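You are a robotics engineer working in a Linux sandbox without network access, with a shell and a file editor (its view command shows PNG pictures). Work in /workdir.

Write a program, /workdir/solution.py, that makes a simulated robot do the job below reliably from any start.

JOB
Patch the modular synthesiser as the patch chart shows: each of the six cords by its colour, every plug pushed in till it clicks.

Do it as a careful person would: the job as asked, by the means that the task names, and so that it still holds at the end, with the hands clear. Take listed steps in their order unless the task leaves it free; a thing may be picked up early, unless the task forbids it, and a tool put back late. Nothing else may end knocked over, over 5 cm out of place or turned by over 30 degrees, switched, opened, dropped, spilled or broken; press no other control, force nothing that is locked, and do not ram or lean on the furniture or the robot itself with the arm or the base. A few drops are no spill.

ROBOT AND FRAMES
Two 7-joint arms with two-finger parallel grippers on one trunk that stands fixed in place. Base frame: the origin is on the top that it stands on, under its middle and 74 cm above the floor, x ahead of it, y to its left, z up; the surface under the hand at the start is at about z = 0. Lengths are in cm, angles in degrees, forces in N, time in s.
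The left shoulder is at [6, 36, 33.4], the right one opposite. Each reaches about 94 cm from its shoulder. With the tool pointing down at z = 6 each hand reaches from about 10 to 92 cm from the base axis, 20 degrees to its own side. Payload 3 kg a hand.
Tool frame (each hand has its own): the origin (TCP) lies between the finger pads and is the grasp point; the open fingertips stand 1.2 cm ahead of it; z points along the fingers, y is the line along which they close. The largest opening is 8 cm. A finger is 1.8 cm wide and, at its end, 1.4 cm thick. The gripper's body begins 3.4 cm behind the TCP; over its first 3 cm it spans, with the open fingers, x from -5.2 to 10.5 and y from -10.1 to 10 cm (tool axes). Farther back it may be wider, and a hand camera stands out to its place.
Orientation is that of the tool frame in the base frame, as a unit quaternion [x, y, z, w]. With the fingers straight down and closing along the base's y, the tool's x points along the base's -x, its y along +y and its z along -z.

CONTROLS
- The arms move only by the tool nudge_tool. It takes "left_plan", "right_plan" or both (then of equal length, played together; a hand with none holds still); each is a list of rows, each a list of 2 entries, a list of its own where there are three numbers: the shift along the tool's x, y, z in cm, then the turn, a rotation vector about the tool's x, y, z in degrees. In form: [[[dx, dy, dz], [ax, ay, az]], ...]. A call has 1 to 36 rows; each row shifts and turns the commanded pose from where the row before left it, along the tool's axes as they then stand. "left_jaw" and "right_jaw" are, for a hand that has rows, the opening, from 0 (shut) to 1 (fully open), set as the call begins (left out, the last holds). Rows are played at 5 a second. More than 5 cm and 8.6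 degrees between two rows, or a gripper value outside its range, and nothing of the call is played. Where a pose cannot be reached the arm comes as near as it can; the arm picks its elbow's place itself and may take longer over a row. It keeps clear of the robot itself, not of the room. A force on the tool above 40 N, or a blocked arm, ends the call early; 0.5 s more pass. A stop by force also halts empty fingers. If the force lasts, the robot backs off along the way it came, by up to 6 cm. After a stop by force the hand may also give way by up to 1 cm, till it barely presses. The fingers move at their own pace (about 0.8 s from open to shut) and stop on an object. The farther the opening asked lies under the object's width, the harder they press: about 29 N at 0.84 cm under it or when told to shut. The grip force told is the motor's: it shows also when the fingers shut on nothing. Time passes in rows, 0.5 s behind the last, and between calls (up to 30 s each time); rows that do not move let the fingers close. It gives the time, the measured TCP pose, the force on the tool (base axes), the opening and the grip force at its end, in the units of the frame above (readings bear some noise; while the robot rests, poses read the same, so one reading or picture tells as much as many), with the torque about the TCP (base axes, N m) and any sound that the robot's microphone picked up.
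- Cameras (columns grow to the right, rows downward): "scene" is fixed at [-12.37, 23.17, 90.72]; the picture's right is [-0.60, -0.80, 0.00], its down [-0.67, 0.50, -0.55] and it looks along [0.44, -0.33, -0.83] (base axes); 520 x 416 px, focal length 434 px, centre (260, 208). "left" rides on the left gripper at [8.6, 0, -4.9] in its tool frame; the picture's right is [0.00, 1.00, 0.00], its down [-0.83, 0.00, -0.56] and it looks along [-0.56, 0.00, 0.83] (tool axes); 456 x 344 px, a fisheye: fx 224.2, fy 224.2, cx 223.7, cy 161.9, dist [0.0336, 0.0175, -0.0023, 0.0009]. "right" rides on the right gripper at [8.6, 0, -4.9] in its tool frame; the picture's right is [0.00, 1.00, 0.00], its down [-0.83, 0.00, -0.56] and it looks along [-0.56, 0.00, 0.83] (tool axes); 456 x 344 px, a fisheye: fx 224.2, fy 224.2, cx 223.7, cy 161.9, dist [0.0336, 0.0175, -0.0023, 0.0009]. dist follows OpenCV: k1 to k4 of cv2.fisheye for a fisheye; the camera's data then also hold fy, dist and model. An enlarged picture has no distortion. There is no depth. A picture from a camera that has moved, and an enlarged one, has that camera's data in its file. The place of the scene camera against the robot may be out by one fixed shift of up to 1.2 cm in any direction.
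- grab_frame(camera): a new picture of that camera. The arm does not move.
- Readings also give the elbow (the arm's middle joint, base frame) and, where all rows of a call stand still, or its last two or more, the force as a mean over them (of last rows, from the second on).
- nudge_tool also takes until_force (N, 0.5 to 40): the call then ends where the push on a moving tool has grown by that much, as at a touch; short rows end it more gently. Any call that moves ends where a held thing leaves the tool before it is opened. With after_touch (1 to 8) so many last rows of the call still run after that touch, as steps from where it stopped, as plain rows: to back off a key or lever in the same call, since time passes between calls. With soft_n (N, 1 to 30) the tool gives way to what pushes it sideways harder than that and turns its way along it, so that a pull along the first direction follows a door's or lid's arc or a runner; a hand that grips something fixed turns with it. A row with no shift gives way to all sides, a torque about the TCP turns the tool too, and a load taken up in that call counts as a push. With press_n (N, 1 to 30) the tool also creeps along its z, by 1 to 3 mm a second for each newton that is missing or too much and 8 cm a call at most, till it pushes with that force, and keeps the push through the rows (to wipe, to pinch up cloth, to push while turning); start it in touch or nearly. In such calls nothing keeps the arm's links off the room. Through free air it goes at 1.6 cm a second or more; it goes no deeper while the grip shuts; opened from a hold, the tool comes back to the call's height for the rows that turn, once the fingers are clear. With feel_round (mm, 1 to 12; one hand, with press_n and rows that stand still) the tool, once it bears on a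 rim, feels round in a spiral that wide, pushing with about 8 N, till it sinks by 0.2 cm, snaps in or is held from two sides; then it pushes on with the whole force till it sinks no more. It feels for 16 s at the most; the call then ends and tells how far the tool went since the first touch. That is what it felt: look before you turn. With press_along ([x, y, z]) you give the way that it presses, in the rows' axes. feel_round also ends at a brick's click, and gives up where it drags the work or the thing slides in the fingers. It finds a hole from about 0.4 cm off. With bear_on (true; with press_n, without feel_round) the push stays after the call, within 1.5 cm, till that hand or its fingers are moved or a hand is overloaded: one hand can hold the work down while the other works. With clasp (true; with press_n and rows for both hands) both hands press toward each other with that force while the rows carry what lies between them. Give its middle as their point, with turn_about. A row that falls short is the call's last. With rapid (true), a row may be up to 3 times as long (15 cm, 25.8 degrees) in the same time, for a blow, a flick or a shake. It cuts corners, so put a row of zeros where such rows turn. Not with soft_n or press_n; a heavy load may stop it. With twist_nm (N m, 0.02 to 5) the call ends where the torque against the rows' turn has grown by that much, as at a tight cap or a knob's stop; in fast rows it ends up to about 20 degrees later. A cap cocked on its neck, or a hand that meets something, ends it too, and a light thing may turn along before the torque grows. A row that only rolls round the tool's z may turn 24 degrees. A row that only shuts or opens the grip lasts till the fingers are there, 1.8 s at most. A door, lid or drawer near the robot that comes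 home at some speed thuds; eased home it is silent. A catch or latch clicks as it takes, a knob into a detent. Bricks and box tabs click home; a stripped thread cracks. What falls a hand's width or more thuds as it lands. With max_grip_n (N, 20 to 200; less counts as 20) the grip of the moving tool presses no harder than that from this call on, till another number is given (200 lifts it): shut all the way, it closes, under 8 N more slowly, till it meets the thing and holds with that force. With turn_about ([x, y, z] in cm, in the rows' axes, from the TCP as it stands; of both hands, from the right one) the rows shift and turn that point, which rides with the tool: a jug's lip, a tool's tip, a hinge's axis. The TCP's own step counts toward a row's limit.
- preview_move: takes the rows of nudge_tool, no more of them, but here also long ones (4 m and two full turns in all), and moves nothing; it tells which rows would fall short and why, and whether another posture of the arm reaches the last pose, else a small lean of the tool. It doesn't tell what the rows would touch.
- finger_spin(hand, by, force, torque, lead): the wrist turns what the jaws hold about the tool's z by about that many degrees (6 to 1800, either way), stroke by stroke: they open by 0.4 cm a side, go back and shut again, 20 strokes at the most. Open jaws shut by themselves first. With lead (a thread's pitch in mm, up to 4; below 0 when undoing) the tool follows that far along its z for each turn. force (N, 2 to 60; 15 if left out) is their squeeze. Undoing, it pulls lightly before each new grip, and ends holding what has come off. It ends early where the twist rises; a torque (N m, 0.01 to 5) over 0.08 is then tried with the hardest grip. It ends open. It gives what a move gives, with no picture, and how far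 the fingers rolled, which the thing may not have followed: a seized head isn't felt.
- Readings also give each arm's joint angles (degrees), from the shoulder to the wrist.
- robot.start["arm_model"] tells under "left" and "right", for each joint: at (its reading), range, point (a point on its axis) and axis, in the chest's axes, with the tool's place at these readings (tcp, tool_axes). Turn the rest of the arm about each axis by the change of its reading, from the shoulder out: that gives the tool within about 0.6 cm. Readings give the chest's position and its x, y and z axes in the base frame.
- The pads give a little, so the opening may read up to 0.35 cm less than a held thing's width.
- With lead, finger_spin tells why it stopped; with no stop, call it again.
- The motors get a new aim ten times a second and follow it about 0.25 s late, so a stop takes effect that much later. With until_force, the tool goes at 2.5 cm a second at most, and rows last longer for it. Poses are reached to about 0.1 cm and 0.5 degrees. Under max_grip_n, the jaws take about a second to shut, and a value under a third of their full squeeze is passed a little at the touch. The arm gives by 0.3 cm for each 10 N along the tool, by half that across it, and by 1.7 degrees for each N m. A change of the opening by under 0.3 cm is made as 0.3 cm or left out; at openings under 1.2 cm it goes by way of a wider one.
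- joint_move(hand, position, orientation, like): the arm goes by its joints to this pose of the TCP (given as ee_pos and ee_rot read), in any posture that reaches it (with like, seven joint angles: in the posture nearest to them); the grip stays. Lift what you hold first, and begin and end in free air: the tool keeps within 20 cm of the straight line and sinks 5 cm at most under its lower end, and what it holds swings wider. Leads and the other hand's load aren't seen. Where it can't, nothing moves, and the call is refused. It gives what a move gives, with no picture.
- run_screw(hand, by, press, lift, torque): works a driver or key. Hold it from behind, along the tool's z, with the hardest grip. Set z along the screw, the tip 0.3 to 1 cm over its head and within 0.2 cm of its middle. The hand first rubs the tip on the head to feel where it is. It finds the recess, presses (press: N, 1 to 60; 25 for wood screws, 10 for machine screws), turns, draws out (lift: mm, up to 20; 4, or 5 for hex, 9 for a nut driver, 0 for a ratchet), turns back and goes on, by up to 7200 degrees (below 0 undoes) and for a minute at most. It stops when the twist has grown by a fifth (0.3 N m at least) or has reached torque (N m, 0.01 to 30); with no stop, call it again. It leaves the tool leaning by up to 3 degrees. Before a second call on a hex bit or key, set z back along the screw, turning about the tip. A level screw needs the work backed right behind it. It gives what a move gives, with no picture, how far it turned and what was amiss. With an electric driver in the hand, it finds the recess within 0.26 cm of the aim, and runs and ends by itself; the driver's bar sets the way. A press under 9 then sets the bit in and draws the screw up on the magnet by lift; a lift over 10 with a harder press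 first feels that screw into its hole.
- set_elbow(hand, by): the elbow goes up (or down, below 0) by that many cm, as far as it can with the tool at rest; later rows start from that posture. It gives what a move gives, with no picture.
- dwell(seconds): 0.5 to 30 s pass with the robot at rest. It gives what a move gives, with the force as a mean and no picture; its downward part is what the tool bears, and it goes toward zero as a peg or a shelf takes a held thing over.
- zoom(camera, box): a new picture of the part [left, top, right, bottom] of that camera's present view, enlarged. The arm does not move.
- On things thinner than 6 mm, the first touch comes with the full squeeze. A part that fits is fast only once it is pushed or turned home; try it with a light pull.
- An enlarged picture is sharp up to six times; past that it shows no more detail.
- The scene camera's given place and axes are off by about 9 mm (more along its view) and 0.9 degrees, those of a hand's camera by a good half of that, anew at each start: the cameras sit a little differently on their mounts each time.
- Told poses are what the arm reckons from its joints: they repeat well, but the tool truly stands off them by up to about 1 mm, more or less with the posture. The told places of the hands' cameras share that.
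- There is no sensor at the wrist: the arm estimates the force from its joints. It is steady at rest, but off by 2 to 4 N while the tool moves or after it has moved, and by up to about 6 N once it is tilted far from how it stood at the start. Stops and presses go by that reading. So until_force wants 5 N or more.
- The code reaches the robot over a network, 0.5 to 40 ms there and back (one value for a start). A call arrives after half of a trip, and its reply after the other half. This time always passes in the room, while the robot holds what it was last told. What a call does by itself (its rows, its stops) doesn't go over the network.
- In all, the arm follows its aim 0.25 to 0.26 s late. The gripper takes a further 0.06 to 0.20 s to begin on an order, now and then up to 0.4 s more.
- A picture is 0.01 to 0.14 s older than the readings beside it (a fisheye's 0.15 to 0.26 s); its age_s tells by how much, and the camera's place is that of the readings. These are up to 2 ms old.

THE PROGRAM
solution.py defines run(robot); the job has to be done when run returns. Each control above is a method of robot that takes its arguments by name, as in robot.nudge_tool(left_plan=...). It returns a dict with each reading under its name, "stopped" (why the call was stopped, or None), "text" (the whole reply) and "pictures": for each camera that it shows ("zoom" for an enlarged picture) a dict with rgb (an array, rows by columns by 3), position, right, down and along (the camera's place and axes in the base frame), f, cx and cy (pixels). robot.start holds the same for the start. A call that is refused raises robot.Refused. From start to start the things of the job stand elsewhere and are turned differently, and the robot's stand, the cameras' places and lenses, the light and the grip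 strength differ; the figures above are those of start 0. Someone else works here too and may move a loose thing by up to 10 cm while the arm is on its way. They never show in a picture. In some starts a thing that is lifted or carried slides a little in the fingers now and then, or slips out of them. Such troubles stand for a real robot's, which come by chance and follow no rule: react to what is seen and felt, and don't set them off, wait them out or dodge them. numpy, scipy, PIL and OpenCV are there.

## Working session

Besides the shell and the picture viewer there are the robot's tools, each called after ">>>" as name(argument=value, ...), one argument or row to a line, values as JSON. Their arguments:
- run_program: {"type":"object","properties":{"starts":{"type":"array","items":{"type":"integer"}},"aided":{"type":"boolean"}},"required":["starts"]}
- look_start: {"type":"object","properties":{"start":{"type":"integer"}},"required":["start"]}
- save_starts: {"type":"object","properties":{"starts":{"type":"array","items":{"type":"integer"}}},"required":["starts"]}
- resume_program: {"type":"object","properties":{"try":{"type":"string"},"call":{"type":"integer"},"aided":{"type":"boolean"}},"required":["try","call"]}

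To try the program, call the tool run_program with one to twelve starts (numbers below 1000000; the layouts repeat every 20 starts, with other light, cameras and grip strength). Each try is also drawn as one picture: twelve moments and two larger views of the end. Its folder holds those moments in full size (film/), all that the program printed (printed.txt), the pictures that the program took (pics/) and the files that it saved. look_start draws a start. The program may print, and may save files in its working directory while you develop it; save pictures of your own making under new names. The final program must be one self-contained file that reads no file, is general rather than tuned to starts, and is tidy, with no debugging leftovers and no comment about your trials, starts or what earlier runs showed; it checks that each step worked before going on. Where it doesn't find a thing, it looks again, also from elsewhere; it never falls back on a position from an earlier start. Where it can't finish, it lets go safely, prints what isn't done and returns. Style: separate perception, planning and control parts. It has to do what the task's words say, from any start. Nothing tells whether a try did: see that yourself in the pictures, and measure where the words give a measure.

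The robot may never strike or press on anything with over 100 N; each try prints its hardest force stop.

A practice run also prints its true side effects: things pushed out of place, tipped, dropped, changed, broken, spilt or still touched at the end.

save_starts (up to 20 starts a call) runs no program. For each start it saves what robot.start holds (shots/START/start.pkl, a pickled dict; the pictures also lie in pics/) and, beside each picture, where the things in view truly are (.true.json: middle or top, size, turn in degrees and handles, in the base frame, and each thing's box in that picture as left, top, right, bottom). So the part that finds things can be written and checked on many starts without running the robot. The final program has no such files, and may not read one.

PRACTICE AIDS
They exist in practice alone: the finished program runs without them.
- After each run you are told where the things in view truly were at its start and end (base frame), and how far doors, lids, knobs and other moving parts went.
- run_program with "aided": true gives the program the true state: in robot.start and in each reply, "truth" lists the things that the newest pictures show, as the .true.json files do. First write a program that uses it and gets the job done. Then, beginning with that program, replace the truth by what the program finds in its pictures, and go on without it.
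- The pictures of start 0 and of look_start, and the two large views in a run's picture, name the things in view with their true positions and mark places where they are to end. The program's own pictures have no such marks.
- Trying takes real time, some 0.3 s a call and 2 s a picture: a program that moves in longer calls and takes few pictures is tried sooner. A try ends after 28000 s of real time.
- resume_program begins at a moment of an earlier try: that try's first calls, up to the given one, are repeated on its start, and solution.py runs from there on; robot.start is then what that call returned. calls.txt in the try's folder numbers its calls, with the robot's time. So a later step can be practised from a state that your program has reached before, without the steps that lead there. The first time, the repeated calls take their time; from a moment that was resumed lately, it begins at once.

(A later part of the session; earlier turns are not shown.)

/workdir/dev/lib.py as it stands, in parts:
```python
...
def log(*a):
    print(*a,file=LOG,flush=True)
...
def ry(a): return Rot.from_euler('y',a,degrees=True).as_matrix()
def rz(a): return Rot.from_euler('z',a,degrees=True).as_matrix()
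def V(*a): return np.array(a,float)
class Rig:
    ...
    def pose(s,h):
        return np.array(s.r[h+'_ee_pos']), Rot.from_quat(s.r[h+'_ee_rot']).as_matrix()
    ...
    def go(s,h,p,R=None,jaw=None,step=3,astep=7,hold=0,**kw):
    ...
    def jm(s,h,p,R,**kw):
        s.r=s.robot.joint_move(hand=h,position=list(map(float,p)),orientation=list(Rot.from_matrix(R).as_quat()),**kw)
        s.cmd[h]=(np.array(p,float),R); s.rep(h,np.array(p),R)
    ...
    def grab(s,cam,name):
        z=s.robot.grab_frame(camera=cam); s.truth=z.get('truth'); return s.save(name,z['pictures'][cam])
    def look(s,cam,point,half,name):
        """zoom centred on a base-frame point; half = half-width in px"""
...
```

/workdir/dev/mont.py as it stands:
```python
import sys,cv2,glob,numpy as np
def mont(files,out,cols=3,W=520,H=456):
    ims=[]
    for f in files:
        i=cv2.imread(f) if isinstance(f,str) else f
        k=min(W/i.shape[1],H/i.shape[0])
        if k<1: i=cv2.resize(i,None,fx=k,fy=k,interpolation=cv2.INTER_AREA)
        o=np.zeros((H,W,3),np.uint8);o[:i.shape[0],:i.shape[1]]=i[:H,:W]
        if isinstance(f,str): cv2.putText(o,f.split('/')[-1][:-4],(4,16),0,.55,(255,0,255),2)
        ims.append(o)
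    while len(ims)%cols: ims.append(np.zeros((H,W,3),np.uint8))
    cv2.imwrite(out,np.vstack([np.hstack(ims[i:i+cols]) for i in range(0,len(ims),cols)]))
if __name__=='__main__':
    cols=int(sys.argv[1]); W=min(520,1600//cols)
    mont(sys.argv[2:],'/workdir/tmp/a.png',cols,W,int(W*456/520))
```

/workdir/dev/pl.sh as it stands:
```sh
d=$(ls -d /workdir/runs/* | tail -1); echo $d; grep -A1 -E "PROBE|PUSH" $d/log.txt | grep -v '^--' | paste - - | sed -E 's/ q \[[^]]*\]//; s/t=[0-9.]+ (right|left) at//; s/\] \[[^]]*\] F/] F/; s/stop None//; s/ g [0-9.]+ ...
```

>>> resume_program(
  try="runs/006_start0",
  call=29,
  aided=true,
)

```text
start 0: the program ran to its end; ended at 54 s after 23 calls; force stops 0; side effects: pc yellow b is still touched; pc yellow cord is still touched; picture: runs/011_start0/film.png
truly, at the start (base frame, cm): red patch cord middle [12.3, 18.1, 0.2]; red patch plug middle [13.5, 7.2, 0.6], turned -163.0 degrees; red patch plug middle [17.3, 8.4, 0.6], turned -163.0 degrees; yellow patch cord middle [28.3, 24.0, 0.2]; yellow patch plug middle [26.6, 13.2, 0.6], turned 1.0 degrees; yellow patch plug middle [30.6, 13.2, 0.6], turned 1.0 degrees; blue patch cord middle [42.5, 25.3, 0.2]; blue patch plug middle [42.3, 14.3, 0.6], turned -171.0 degrees; blue patch plug middle [46.2, 14.9, 0.6], turned 9.0 degrees; green patch plug middle [18.1, -44.4, 0.6], turned 172.0 degrees; orange patch cord middle [26.2, -58.0, 0.2]; orange patch plug middle [23.8, -47.2, 0.6], turned 2.0 degrees; orange patch plug middle [27.8, -47.1, 0.6], turned 2.0 degrees; purple patch cord middle [36.6, -54.1, 0.2]; purple patch plug middle [39.9, -43.6, 0.6], turned -28.0 degrees; purple patch plug middle [43.4, -45.4, 0.6], turned -28.0 degrees
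truly, at the end (base frame, cm): red patch cord middle [12.3, 18.1, 0.2]; red patch plug middle [13.5, 7.2, 0.6], turned -163.0 degrees; red patch plug middle [17.3, 8.4, 0.6], turned -163.0 degrees; yellow patch cord middle [36.9, -3.1, 7.1]; yellow patch plug middle [28.9, 8.5, 1.9], turned 86.0 degrees; yellow patch plug middle [32.4, -11.9, 6.6], turned -180.0 degrees; blue patch cord middle [42.5, 25.3, 0.2]; blue patch plug middle [42.3, 14.3, 0.6], turned -171.0 degrees; blue patch plug middle [46.2, 14.9, 0.6], turned 9.0 degrees; green patch plug middle [18.1, -44.4, 0.6], turned 172.0 degrees; orange patch cord middle [26.2, -58.0, 0.2]; orange patch plug middle [23.8, -47.2, 0.6], turned 2.0 degrees; orange patch plug middle [27.8, -47.1, 0.6], turned 2.0 degrees; purple patch cord middle [36.6, -54.1, 0.2]; modular synthesiser tune knob middle [36.2, -6.8, 5.8], turned to 135.0 degrees (shut 0.0, open 270.0); modular synthesiser rate knob middle [36.2, -20.4, 5.8], turned to 135.0 degrees (shut 0.0, open 270.0)
truly, parts that move: modular synthesiser decay knob turns from 0 (shut) to 270 (open) degrees: 135 at the start, 135 to 135 on the way, 135 at the end; modular synthesiser tune knob turns from 0 (shut) to 270 (open) degrees: 135 at the start, 135 to 135 on the way, 135 at the end; modular synthesiser rate knob turns from 0 (shut) to 270 (open) degrees: 135 at the start, 135 to 135 on the way, 135 at the end
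```

```bash
cd /workdir; sh dev/pl.sh; d=$(ls -d runs/* | tail -1); grep name $d/log.txt | cut -c1-400
```

```text
/workdir/runs/011_start0
PUSH 8.45	 [ 32.46 -11.93   8.6 ] err [0.16 0.   0.15] F [0.1, -0.4, 5.7] w 1.09  []
PUSH 8.3	 [ 32.45 -11.9    8.49] err [0.15 0.03 0.19] F [2.2, -1.1, 4.6] w 1.09  []
PUSH 8.15	 [ 32.43 -11.92   8.36] err [0.13 0.01 0.21] F [-0.4, 1.1, 6.1] w 1.09  []
PUSH 8.0	 [ 32.42 -11.9    8.32] err [0.12 0.03 0.32] F [-3.1, -0.8, 14.0] w 1.09  []
PUSH 7.85	 [ 32.43 -11.88   8.24] err [0.13 0.05 0.39] F [-3.4, -1.5, 17.9] w 1.09  []
PUSH 7.7	 [ 32.43 -11.85   8.14] err [0.13 0.08 0.44] F [-4.5, -0.8, 19.6] w 1.09  []
PUSH 7.55	 [ 32.45 -11.84   7.95] err [0.15 0.09 0.4 ] F [-2.9, -2.5, 20.4] w 1.09  []
PUSH 7.4	 [ 32.48 -11.87   7.86] err [0.18 0.06 0.46] F [-3.3, -2.2, 20.6] w 1.09  []
PUSH -0.15 0	 [ 32.39 -11.88   7.8 ] err [0.24 0.05 0.4 ] F [1.0, -1.1, 16.2] w 1.09  []
PUSH -0.3 0	 [ 32.34 -11.87   7.79] err [0.34 0.06 0.39] F [2.7, -2.0, 14.6] w 1.09  []
PUSH 0 -0.15	 [ 32.38 -11.91   7.75] err [0.08 0.17 0.35] F [-3.0, 1.4, 17.0] w 1.09  []
PUSH 0.15 0	 [ 32.42 -11.9    7.74] err [-0.03  0.03  0.34] F [-7.0, -2.0, 15.9] w 1.09  []
PUSH 0 0.15	 [ 32.41 -11.86   7.73] err [ 0.11 -0.08  0.33] F [-2.2, -5.5, 13.7] w 1.09  []
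PUSH 0 0	 [ 32.41 -11.88   7.73] err [0.11 0.05 0.33] F [-2.5, -1.1, 11.7] w 1.09  []
{'name': 'yellow patch plug', 'centre': [32.4, -11.9, 8.1], 'yaw': 180.0, 'tilt': 5, 'foot_top_z': [5.5, 10.8]}
{'name': 'modular synthesiser decay knob', 'centre': [36.2, -13.6, 5.8], 'handles': [[36.2, -13.6, 6.1]], 'moves': 'turns', 'axis': [0.0, 0.0, -1.0], 'pivot': [36.2, -13.6, 5.0], 'now': 135.0, 'shut_open': [0.0, 270.0]}
{'name': 'modular synthesiser tune knob', 'centre': [36.2, -6.8, 5.8], 'handles': [[36.2, -6.8, 6.1]], 'moves': 'turns', 'axis': [0.0, 0.0, -1.0], 'pivot': [36.2, -6.8, 5.0], 'now': 135.0, 'shut_open': [0.0, 270.0]}
{'name': 'yellow patch plug', 'centre': [32.5, -11.9, 7.2], 'yaw': 180.0, 'tilt': 4, 'foot_top_z': [4.6, 9.8]}
{'name': 'modular synthesiser tune knob', 'centre': [36.2, -6.8, 5.8], 'handles': [[36.2, -6.8, 6.1]], 'moves': 'turns', 'axis': [0.0, 0.0, -1.0], 'pivot': [36.2, -6.8, 5.0], 'now': 135.0, 'shut_open': [0.0, 270.0]}
{'name': 'modular synthesiser rate knob', 'centre': [36.2, -20.4, 5.8], 'handles': [[36.2, -20.4, 6.1]], 'moves': 'turns', 'axis': [0.0, 0.0, -1.0], 'pivot': [36.2, -20.4, 5.0], 'now': 135.0, 'shut_open': [0.0, 270.0]}
{'name': 'yellow patch plug', 'centre': [32.4, -11.9, 6.8], 'yaw': 180.0, 'tilt': 3, 'foot_top_z': [4.2, 9.5]}
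{'name': 'modular synthesiser tune knob', 'centre': [36.2, -6.8, 5.8], 'handles': [[36.2, -6.8, 6.1]], 'moves': 'turns', 'axis': [0.0, 0.0, -1.0], 'pivot': [36.2, -6.8, 5.0], 'now': 135.0, 'shut_open': [0.0, 270.0]}
{'name': 'modular synthesiser rate knob', 'centre': [36.2, -20.4, 5.8], 'handles': [[36.2, -20.4, 6.1]], 'moves': 'turns', 'axis': [0.0, 0.0, -1.0], 'pivot': [36.2, -20.4, 5.0], 'now': 135.0, 'shut_open': [0.0, 270.0]}
{'name': 'yellow patch plug', 'centre': [32.4, -11.9, 6.7], 'yaw': -179.0, 'tilt': 3, 'foot_top_z': [4.0, 9.3]}
{'name': 'modular synthesiser tune knob', 'centre': [36.2, -6.8, 5.8], 'handles': [[36.2, -6.8, 6.1]], 'moves': 'turns', 'axis': [0.0, 0.0, -1.0], 'pivot': [36.2, -6.8, 5.0], 'now': 135.0, 'shut_open': [0.0, 270.0]}
{'name': 'modular synthesiser rate knob', 'centre': [36.2, -20.4, 5.8], 'handles': [[36.2, -20.4, 6.1]], 'moves': 'turns', 'axis': [0.0, 0.0, -1.0], 'pivot': [36.2, -20.4, 5.0], 'now': 135.0, 'shut_open': [0.0, 270.0]}
{'name': 'yellow patch plug', 'centre': [32.4, -11.9, 6.6], 'yaw': -180.0, 'tilt': 2, 'foot_top_z': [4.0, 9.2]}
{'name': 'modular synthesiser tune knob', 'centre': [36.2, -6.8, 5.8], 'handles': [[36.2, -6.8, 6.1]], 'moves': 'turns', 'axis': [0.0, 0.0, -1.0], 'pivot': [36.2, -6.8, 5.0], 'now': 135.0, 'shut_open': [0.0, 270.0]}
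{'name': 'modular synthesiser rate knob', 'centre': [36.2, -20.4, 5.8], 'handles': [[36.2, -20.4, 6.1]], 'moves': 'turns', 'axis': [0.0, 0.0, -1.0], 'pivot': [36.2, -20.4, 5.0], 'now': 135.0, 'shut_open': [0.0, 270.0]}
```

```bash
cd /workdir; cat > dev/e4.py <<'E'
def tr(g):
    z=g.robot.grab_frame(camera='right')
    for t in z['truth']:
        if t['name']=='yellow patch plug' and t['centre'][2]>4: log({k:v for k,v in t.items() if k not in('box','size')})
def run(robot):
    g=Rig(robot)
    g.cmd['right']=(V(32.35,-11.9,9.6),D); g.cmd['left']=(V(32,25,30),D)
    R=ry(-4.5)@D; tip=V(.2,0,4.06)
    def at(z,dx=0,dy=0,**k): return g.go('right',V(32.27+dx,-11.9+dy,z)-R@tip,R,**k)
    at(5.5); at(5.3)
    tr(g)
    for z in np.arange(5.0,3.1,-.15):
        log('PUSH',round(z,2)); at(z,hold=2)
        if abs(z-4.4)<.1: tr(g)
    tr(g)
    g.look('right',[32.35,-11.9,6.5],50,'a1')
    z=g.pose('right')[0][2]-4.06
    for dz in (0,.1,.2,.3,.4,.5,.6,.8):
        log('PUSH',round(z+dz,2)); at(z+dz,hold=2)
    tr(g)
E
cat dev/lib.py dev/e4.py > solution.py
```

```text
(no output)
```

>>> resume_program(
  try="runs/006_start0",
  call=29,
  aided=true,
)

```text
start 0: the program ran to its end; ended at 62 s after 29 calls; force stops 0; side effects: pc yellow b is still touched; picture: runs/012_start0/film.png
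truly, at the start (base frame, cm): red patch cord middle [12.3, 18.1, 0.2]; red patch plug middle [13.5, 7.2, 0.6], turned -163.0 degrees; red patch plug middle [17.3, 8.4, 0.6], turned -163.0 degrees; yellow patch cord middle [28.3, 24.0, 0.2]; yellow patch plug middle [26.6, 13.2, 0.6], turned 1.0 degrees; yellow patch plug middle [30.6, 13.2, 0.6], turned 1.0 degrees; blue patch cord middle [42.5, 25.3, 0.2]; blue patch plug middle [42.3, 14.3, 0.6], turned -171.0 degrees; blue patch plug middle [46.2, 14.9, 0.6], turned 9.0 degrees; green patch plug middle [18.1, -44.4, 0.6], turned 172.0 degrees; orange patch cord middle [26.2, -58.0, 0.2]; orange patch plug middle [23.8, -47.2, 0.6], turned 2.0 degrees; orange patch plug middle [27.8, -47.1, 0.6], turned 2.0 degrees; purple patch cord middle [36.6, -54.1, 0.2]; purple patch plug middle [39.9, -43.6, 0.6], turned -28.0 degrees; purple patch plug middle [43.4, -45.4, 0.6], turned -28.0 degrees
truly, at the end (base frame, cm): red patch cord middle [12.3, 18.1, 0.2]; red patch plug middle [13.5, 7.2, 0.6], turned -163.0 degrees; red patch plug middle [17.3, 8.4, 0.6], turned -163.0 degrees; yellow patch cord middle [36.8, -3.1, 7.3]; yellow patch plug middle [28.9, 8.5, 1.9], turned 85.0 degrees; yellow patch plug middle [32.4, -11.9, 6.9], turned -180.0 degrees; blue patch cord middle [42.5, 25.3, 0.2]; blue patch plug middle [42.3, 14.3, 0.6], turned -171.0 degrees; blue patch plug middle [46.2, 14.9, 0.6], turned 9.0 degrees; green patch plug middle [18.1, -44.4, 0.6], turned 172.0 degrees; orange patch cord middle [26.2, -58.0, 0.2]; orange patch plug middle [23.8, -47.2, 0.6], turned 2.0 degrees; orange patch plug middle [27.8, -47.1, 0.6], turned 2.0 degrees; purple patch cord middle [36.6, -54.1, 0.2]; modular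 synthesiser tune knob middle [36.2, -6.8, 5.8], turned to 135.0 degrees (shut 0.0, open 270.0); modular synthesiser rate knob middle [36.2, -20.4, 5.8], turned to 135.0 degrees (shut 0.0, open 270.0)
truly, parts that move: modular synthesiser decay knob turns from 0 (shut) to 270 (open) degrees: 135 at the start, 135 to 135 on the way, 135 at the end; modular synthesiser tune knob turns from 0 (shut) to 270 (open) degrees: 135 at the start, 135 to 135 on the way, 135 at the end; modular synthesiser rate knob turns from 0 (shut) to 270 (open) degrees: 135 at the start, 135 to 135 on the way, 135 at the end
```

```bash
cd /workdir; sh dev/pl.sh; d=$(ls -d runs/* | tail -1); grep name $d/log.txt | cut -c1-400
```

```text
/workdir/runs/012_start0
PUSH 5.0	 [ 32.2  -11.93   9.03] err [ 0.05 -0.03 -0.03] F [0.3, -1.8, -0.7] w 1.09  []
PUSH 4.85	 [ 32.21 -11.92   8.91] err [ 0.06 -0.02 -0.  ] F [0.5, -1.2, -0.7] w 1.09  []
PUSH 4.7	 [ 32.2  -11.92   8.8 ] err [ 0.05 -0.02  0.04] F [1.4, -2.2, 0.3] w 1.09  []
PUSH 4.55	 [ 32.2  -11.92   8.65] err [ 0.05 -0.02  0.04] F [-1.6, -1.3, 2.7] w 1.09  []
PUSH 4.4	 [ 32.24 -11.91   8.49] err [ 0.09 -0.01  0.03] F [-1.4, -1.5, 3.6] w 1.09  []
PUSH 4.25	 [ 32.22 -11.9    8.36] err [0.07 0.   0.05] F [-2.1, -1.4, 4.4] w 1.09  []
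PUSH 4.1	 [ 32.25 -11.92   8.24] err [ 0.1  -0.02  0.08] F [-0.1, -0.7, 4.3] w 1.09  []
PUSH 3.95	 [ 32.26 -11.91   8.19] err [ 0.11 -0.01  0.18] F [-1.6, -2.8, 10.6] w 1.09  []
PUSH 3.8	 [ 32.27 -11.88   8.09] err [0.12 0.02 0.23] F [-1.8, -3.1, 14.6] w 1.09  []
PUSH 3.65	 [ 32.3  -11.87   8.02] err [0.15 0.03 0.31] F [-1.5, -1.6, 16.3] w 1.09  []
PUSH 3.5	 [ 32.31 -11.89   7.94] err [0.16 0.01 0.38] F [-0.7, -1.0, 16.7] w 1.09  []
PUSH 3.35	 [ 32.27 -11.89   7.78] err [0.12 0.01 0.37] F [-1.8, -0.3, 15.9] w 1.09  ['heard: snap']
PUSH 3.2	 [ 32.28 -11.87   7.67] err [0.13 0.03 0.41] F [-3.3, -2.6, 18.1] w 1.09  []
PUSH 3.61	 [ 32.26 -11.92   7.67] err [ 0.11 -0.02 -0.  ] F [0.3, 3.2, -0.3] w 1.09  []
PUSH 3.71	 [ 32.25 -11.92   7.68] err [ 0.1  -0.02 -0.09] F [1.3, 2.1, -1.7] w 1.09  []
PUSH 3.81	 [ 32.24 -11.95   7.68] err [ 0.09 -0.05 -0.19] F [-0.1, 2.2, -6.1] w 1.09  []
PUSH 3.91	 [ 32.21 -11.94   7.76] err [ 0.06 -0.04 -0.21] F [-0.6, 2.0, -7.0] w 1.09  []
PUSH 4.01	 [ 32.24 -11.97   7.84] err [ 0.09 -0.07 -0.23] F [-0.4, 2.8, -9.4] w 1.09  []
PUSH 4.11	 [ 32.22 -11.95   7.96] err [ 0.07 -0.05 -0.21] F [0.5, 1.7, -9.8] w 1.09  []
PUSH 4.21	 [ 32.22 -11.97   8.05] err [ 0.07 -0.07 -0.22] F [0.6, 1.6, -9.7] w 1.09  []
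PUSH 4.41	 [ 32.29 -11.91   8.41] err [ 0.14 -0.01 -0.06] F [1.3, -1.5, -1.4] w 1.09  []
{'name': 'yellow patch plug', 'centre': [32.3, -11.9, 7.9], 'yaw': 180.0, 'tilt': 0, 'foot_top_z': [5.3, 10.5]}
{'name': 'yellow patch plug', 'centre': [32.3, -11.9, 7.0], 'yaw': 180.0, 'tilt': 0, 'foot_top_z': [4.4, 9.6]}
{'name': 'yellow patch plug', 'centre': [32.4, -11.9, 6.2], 'yaw': 180.0, 'tilt': 2, 'foot_top_z': [3.6, 8.8]}
{'name': 'yellow patch plug', 'centre': [32.4, -11.9, 6.9], 'yaw': -180.0, 'tilt': 1, 'foot_top_z': [4.3, 9.6]}
```

```bash
cd /workdir
cat > dev/e4.py <<'E'
def tr(g):
    z=g.robot.grab_frame(camera='right')
    for t in z['truth']:
        if t['name']=='yellow patch plug': log({k:v for k,v in t.items() if k not in('box','size','name')})
def run(robot):
    g=Rig(robot)
    g.cmd['right']=(V(32.35,-11.9,9.6),D); g.cmd['left']=(V(32,25,30),D)
    R=ry(-4.5)@D; tip=V(.2,0,4.06)
    def at(z,dx=0,dy=0,**k): return g.go('right',V(32.27+dx,-11.9+dy,z)-R@tip,R,**k)
    for dx,dy in [(0,.1),(0,-.1),(0,.17),(0,-.17),(0,.24),(0,-.24),(0,.31),(0,-.31),(.1,0),(-.1,0),(.17,0),(-.17,0),(.24,0),(-.24,0),(.31,0),(-.31,0)]:
        at(5.4,dx,dy); log('PROBE',dx,dy); at(4.6,dx,dy,step=.15,hold=2); at(5.4,dx,dy)
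    tr(g)
    at(20)
    t=g.r['time_s']; g.jm('right',[30,-8,52],rz(-40)@D,like=[20,-30,0,120,0,90,60]); log(g.r['text'][-300:])
    for i in range(4):
        tr(g); g.r=robot.dwell(seconds=.7)
    g.grab('scene','a0')
    g.jm('right',[30,-8,52],rz(-40)@D,like=[0,-30,40,120,30,90,60])
    g.jm('right',[35,-45,52],rz(90)@D,like=[-20,-30,0,120,0,90,-100])
    for i in range(4):
        tr(g); g.r=robot.dwell(seconds=.7)
    g.grab('scene','a1')
    g.go('left',[36,-10,32],ry(-12)@D,jaw=8)
    g.look('left',[52,-12,12],130,'c0')
    g.go('left',[30,0,26],ry(-20)@D)
    g.look('left',[52,-12,12],130,'c1')
    g.go('left',[30,-10,24],ry(-35)@D)
    g.look('left',[52,-12,14],130,'c2')
    g.go('left',[40,20,36],rz(-60)@ry(-10)@D)
    g.look('left',[55,-8,12],130,'c3')
E
cat dev/lib.py dev/e4.py > solution.py
```

```text
(no output)
```

>>> resume_program(
  try="runs/006_start0",
  call=29,
  aided=true,
)

```text
start 0: the program ran to its end; ended at 122 s after 83 calls; force stops 0; side effects: pc yellow b is still touched; picture: runs/013_start0/film.png
truly, at the start (base frame, cm): red patch cord middle [12.3, 18.1, 0.2]; red patch plug middle [13.5, 7.2, 0.6], turned -163.0 degrees; red patch plug middle [17.3, 8.4, 0.6], turned -163.0 degrees; yellow patch cord middle [28.3, 24.0, 0.2]; yellow patch plug middle [26.6, 13.2, 0.6], turned 1.0 degrees; yellow patch plug middle [30.6, 13.2, 0.6], turned 1.0 degrees; blue patch cord middle [42.5, 25.3, 0.2]; blue patch plug middle [42.3, 14.3, 0.6], turned -171.0 degrees; blue patch plug middle [46.2, 14.9, 0.6], turned 9.0 degrees; green patch plug middle [18.1, -44.4, 0.6], turned 172.0 degrees; orange patch cord middle [26.2, -58.0, 0.2]; orange patch plug middle [23.8, -47.2, 0.6], turned 2.0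 degrees; orange patch plug middle [27.8, -47.1, 0.6], turned 2.0 degrees; purple patch cord middle [36.6, -54.1, 0.2]; purple patch plug middle [39.9, -43.6, 0.6], turned -28.0 degrees; purple patch plug middle [43.4, -45.4, 0.6], turned -28.0 degrees
truly, at the end (base frame, cm): red patch cord middle [12.3, 18.1, 0.2]; red patch plug middle [13.5, 7.2, 0.6], turned -163.0 degrees; red patch plug middle [17.3, 8.4, 0.6], turned -163.0 degrees; yellow patch cord middle [34.6, -41.1, 39.5]; yellow patch plug middle [33.7, -41.0, 20.4], turned 125.0 degrees; yellow patch plug middle [35.0, -45.2, 50.6], turned -86.0 degrees; blue patch cord middle [42.5, 25.3, 0.2]; blue patch plug middle [42.3, 14.3, 0.6], turned -171.0 degrees; blue patch plug middle [46.2, 14.9, 0.6], turned 9.0 degrees; green patch cord middle [14.7, -54.8, 0.2]; green patch plug middle [14.2, -43.8, 0.6], turned -8.0 degrees; green patch plug middle [18.1, -44.4, 0.6], turned 172.0 degrees; orange patch cord middle [26.2, -58.0, 0.2]; orange patch plug middle [23.8, -47.2, 0.6], turned 2.0 degrees; orange patch plug middle [27.8, -47.1, 0.6], turned 2.0 degrees; purple patch cord middle [36.6, -54.1, 0.2]
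truly, parts that move: modular synthesiser decay knob turns from 0 (shut) to 270 (open) degrees: 135 at the start, 135 to 135 on the way, 135 at the end; modular synthesiser tune knob turns from 0 (shut) to 270 (open) degrees: 135 at the start, 135 to 135 on the way, 135 at the end; modular synthesiser glide knob turns from 0 (shut) to 270 (open) degrees: 135 at the start, 135 to 135 on the way, 135 at the end
```

```bash
cd /workdir; sh dev/pl.sh; d=$(ls -d runs/* | tail -1); tail -n +65 $d/log.txt | cut -c1-220;  python3 dev/mont.py 3 $d/my_[ac]*.png
```

```text
/workdir/runs/013_start0
PROBE 0 0.1	 [ 32.23 -11.87   8.77] err [ 0.08 -0.07  0.11] F [1.3, -2.4, 0.1] w 1.09  []
PROBE 0 -0.1	 [ 32.27 -11.98   8.77] err [0.12 0.02 0.11] F [3.5, 2.6, 1.0] w 1.09  []
PROBE 0 0.17	 [ 32.37 -11.63   9.02] err [0.22 0.1  0.36] F [-1.3, -1.8, 15.5] w 1.09  []
PROBE 0 -0.17	 [ 32.32 -12.02   9.03] err [0.17 0.05 0.37] F [1.3, -4.2, 16.6] w 1.09  []
PROBE 0 0.24	 [ 32.31 -11.66   9.  ] err [0.16 0.   0.34] F [0.7, -3.4, 9.7] w 1.09  []
PROBE 0 -0.24	 [ 32.32 -12.16   9.  ] err [ 0.17 -0.02  0.34] F [1.8, -3.1, 11.0] w 1.09  []
PROBE 0 0.31	 [ 32.28 -11.59   8.97] err [0.13 0.   0.31] F [0.8, -2.5, 6.7] w 1.09  []
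PROBE 0 -0.31	 [ 32.31 -12.19   8.95] err [0.16 0.02 0.29] F [0.7, -2.9, 10.8] w 1.09  []
PROBE 0.1 0	 [ 32.34 -11.89   8.93] err [0.09 0.01 0.27] F [0.1, -3.5, 6.1] w 1.09  []
PROBE -0.1 0	 [ 32.08 -11.93   8.92] err [ 0.03 -0.03  0.26] F [-0.1, -0.4, 2.2] w 1.09  []
PROBE 0.17 0	 [ 32.39 -11.92   8.94] err [ 0.07 -0.02  0.28] F [0.8, -0.9, 0.2] w 1.09  []
PROBE -0.17 0	 [ 32.03 -11.95   8.93] err [ 0.05 -0.05  0.27] F [0.2, 0.5, -0.8] w 1.09  []
PROBE 0.24 0	 [ 32.42 -11.92   8.93] err [ 0.03 -0.02  0.27] F [0.4, -1.3, -1.2] w 1.09  []
PROBE -0.24 0	 [ 31.93 -11.91   8.93] err [ 0.02 -0.01  0.27] F [0.0, -1.0, 0.4] w 1.09  []
PROBE 0.31 0	 [ 32.46 -11.94   8.97] err [-0.   -0.04  0.31] F [0.6, -0.1, -1.2] w 1.09  []
PROBE -0.31 0	 [ 31.88 -11.92   9.02] err [ 0.04 -0.02  0.36] F [-0.1, 0.1, -2.0] w 1.09  []
{'centre': [28.9, 8.5, 1.9], 'yaw': 82.0, 'tilt': 46, 'foot_top_z': [-0.5, 4.3]}
{'centre': [31.7, -11.9, 8.4], 'yaw': -178.0, 'tilt': 14, 'foot_top_z': [5.7, 11.0]}
t=95.3 right at [ 32.11 -11.91  24.41] err [-0.04 -0.01  0.35] [0.11 0.03 0.23] F [1.2, -0.9, -1.3] w 1.09 g 29.4 q [9.4, -34.9, 37.6, 161.4, 24.4, 46.5, 25.4] stop None []
t=97.2 right at [30.01 -8.   52.02] err [0.01 0.   0.02] [-0.25 -0.03  0.12] F [0.6, -0.4, -1.4] w 1.09 g 29.2 q [22.0, -35.5, 19.0, 122.5, 10.6, 91.6, 77.8] stop None []
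[0.6, -0.4, -1.4]
right_wrist_torque: [0.18, 0.11, -0.23]
right_width: 1.09
right_grip_force: 29.2
right_joint angles: [22.0, -35.5, 19.0, 122.5, 10.6, 91.6, 77.8]
right_elbow: [-6.11, -37.98, 63.69]
chest position: [-0.01, 0.02, 33.39]
chest axes: [[1.0, 0.0, 0.0], [0.0, 1.0, 0.0], [0.0, 0.0, 1.0]]
{'centre': [30.5, -2.3, 21.4], 'yaw': 4.0, 'tilt': 16, 'foot_top_z': [18.7, 24.1]}
{'centre': [29.8, -7.8, 50.6], 'yaw': 144.0, 'tilt': 21, 'foot_top_z': [48.0, 53.3]}
{'centre': [33.8, -1.2, 21.6], 'yaw': 5.0, 'tilt': 16, 'foot_top_z': [18.9, 24.3]}
{'centre': [29.8, -7.8, 50.6], 'yaw': 144.0, 'tilt': 21, 'foot_top_z': [47.9, 53.2]}
{'centre': [36.9, -3.2, 21.4], 'yaw': 2.0, 'tilt': 12, 'foot_top_z': [18.7, 24.1]}
{'centre': [29.8, -7.8, 50.6], 'yaw': 144.0, 'tilt': 21, 'foot_top_z': [47.9, 53.2]}
{'centre': [38.0, -7.1, 21.0], 'yaw': -2.0, 'tilt': 7, 'foot_top_z': [18.3, 23.6]}
{'centre': [29.8, -7.8, 50.6], 'yaw': 144.0, 'tilt': 21, 'foot_top_z': [47.9, 53.2]}
t=103.5 right at [30.04 -7.97 51.97] err [ 0.04  0.03 -0.03] [ 0.15  0.07 -0.13] F [-1.5, -0.2, -0.3] w 1.09 g 29.6 q [-0.8, -42.3, 32.5, 121.9, 21.4, 95.3, 66.6] stop None []
t=108.3 right at [ 34.99 -44.98  51.99] err [-0.01  0.02 -0.01] [-0.24 -0.08 -0.32] F [-0.5, 0.3, -1.7] w 1.09 g 29.4 q [-15.1, -44.4, -1.3, 130.4, -1.0, 93.9, -105.7] stop None []
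{'centre': [33.8, -34.2, 21.3], 'yaw': 118.0, 'tilt': 12, 'foot_top_z': [18.6, 24.0]}
{'centre': [35.0, -45.2, 50.6], 'yaw': -86.0, 'tilt': 21, 'foot_top_z': [47.9, 53.2]}
{'centre': [33.7, -38.4, 20.6], 'yaw': 122.0, 'tilt': 4, 'foot_top_z': [17.9, 23.2]}
{'centre': [35.0, -45.2, 50.6], 'yaw': -86.0, 'tilt': 21, 'foot_top_z': [47.9, 53.2]}
{'centre': [33.7, -40.2, 20.4], 'yaw': 124.0, 'tilt': 1, 'foot_top_z': [17.8, 23.0]}
{'centre': [35.0, -45.2, 50.6], 'yaw': -86.0, 'tilt': 21, 'foot_top_z': [47.9, 53.2]}
{'centre': [33.7, -40.9, 20.4], 'yaw': 125.0, 'tilt': 2, 'foot_top_z': [17.7, 23.0]}
{'centre': [35.0, -45.2, 50.6], 'yaw': -86.0, 'tilt': 21, 'foot_top_z': [47.9, 53.2]}
t=116.2 left at [ 35.99 -10.06  32.05] err [-0.01 -0.06  0.05] [0.11 0.29 0.01] F [-0.1, -3.1, 0.6] w 8.01 g 0.1 q [-30.7, -29.6, 83.5, 123.4, 24.5, 55.3, 40.4] stop None []
t=117.7 left at [29.98 -0.03 26.03] err [-0.02 -0.03  0.03] [-0.11 -0.15 -0.02] F [-0.2, -1.9, -0.7] w 8.01 g 0.0 q [-4.1, -42.3, 68.4, 151.6, 33.8, 40.6, 36.7] stop None []
t=119.4 left at [30.04 -9.99 24.01] err [0.04 0.01 0.01] [ 0.36 -0.02 -0.01] F [-1.9, -1.2, 0.3] w 8.01 g 0.0 q [-20.2, -44.3, 90.8, 140.2, 21.4, 30.1, 57.3] stop None []
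t=122.4 left at [39.97 20.03 35.95] err [-0.03  0.03 -0.05] [-0.23 -0.07  0.02] F [0.6, -1.4, -1.4] w 8.01 g 0.0 q [14.8, -37.4, 7.1, 151.4, 12.7, 58.4, -45.2] stop None []
```

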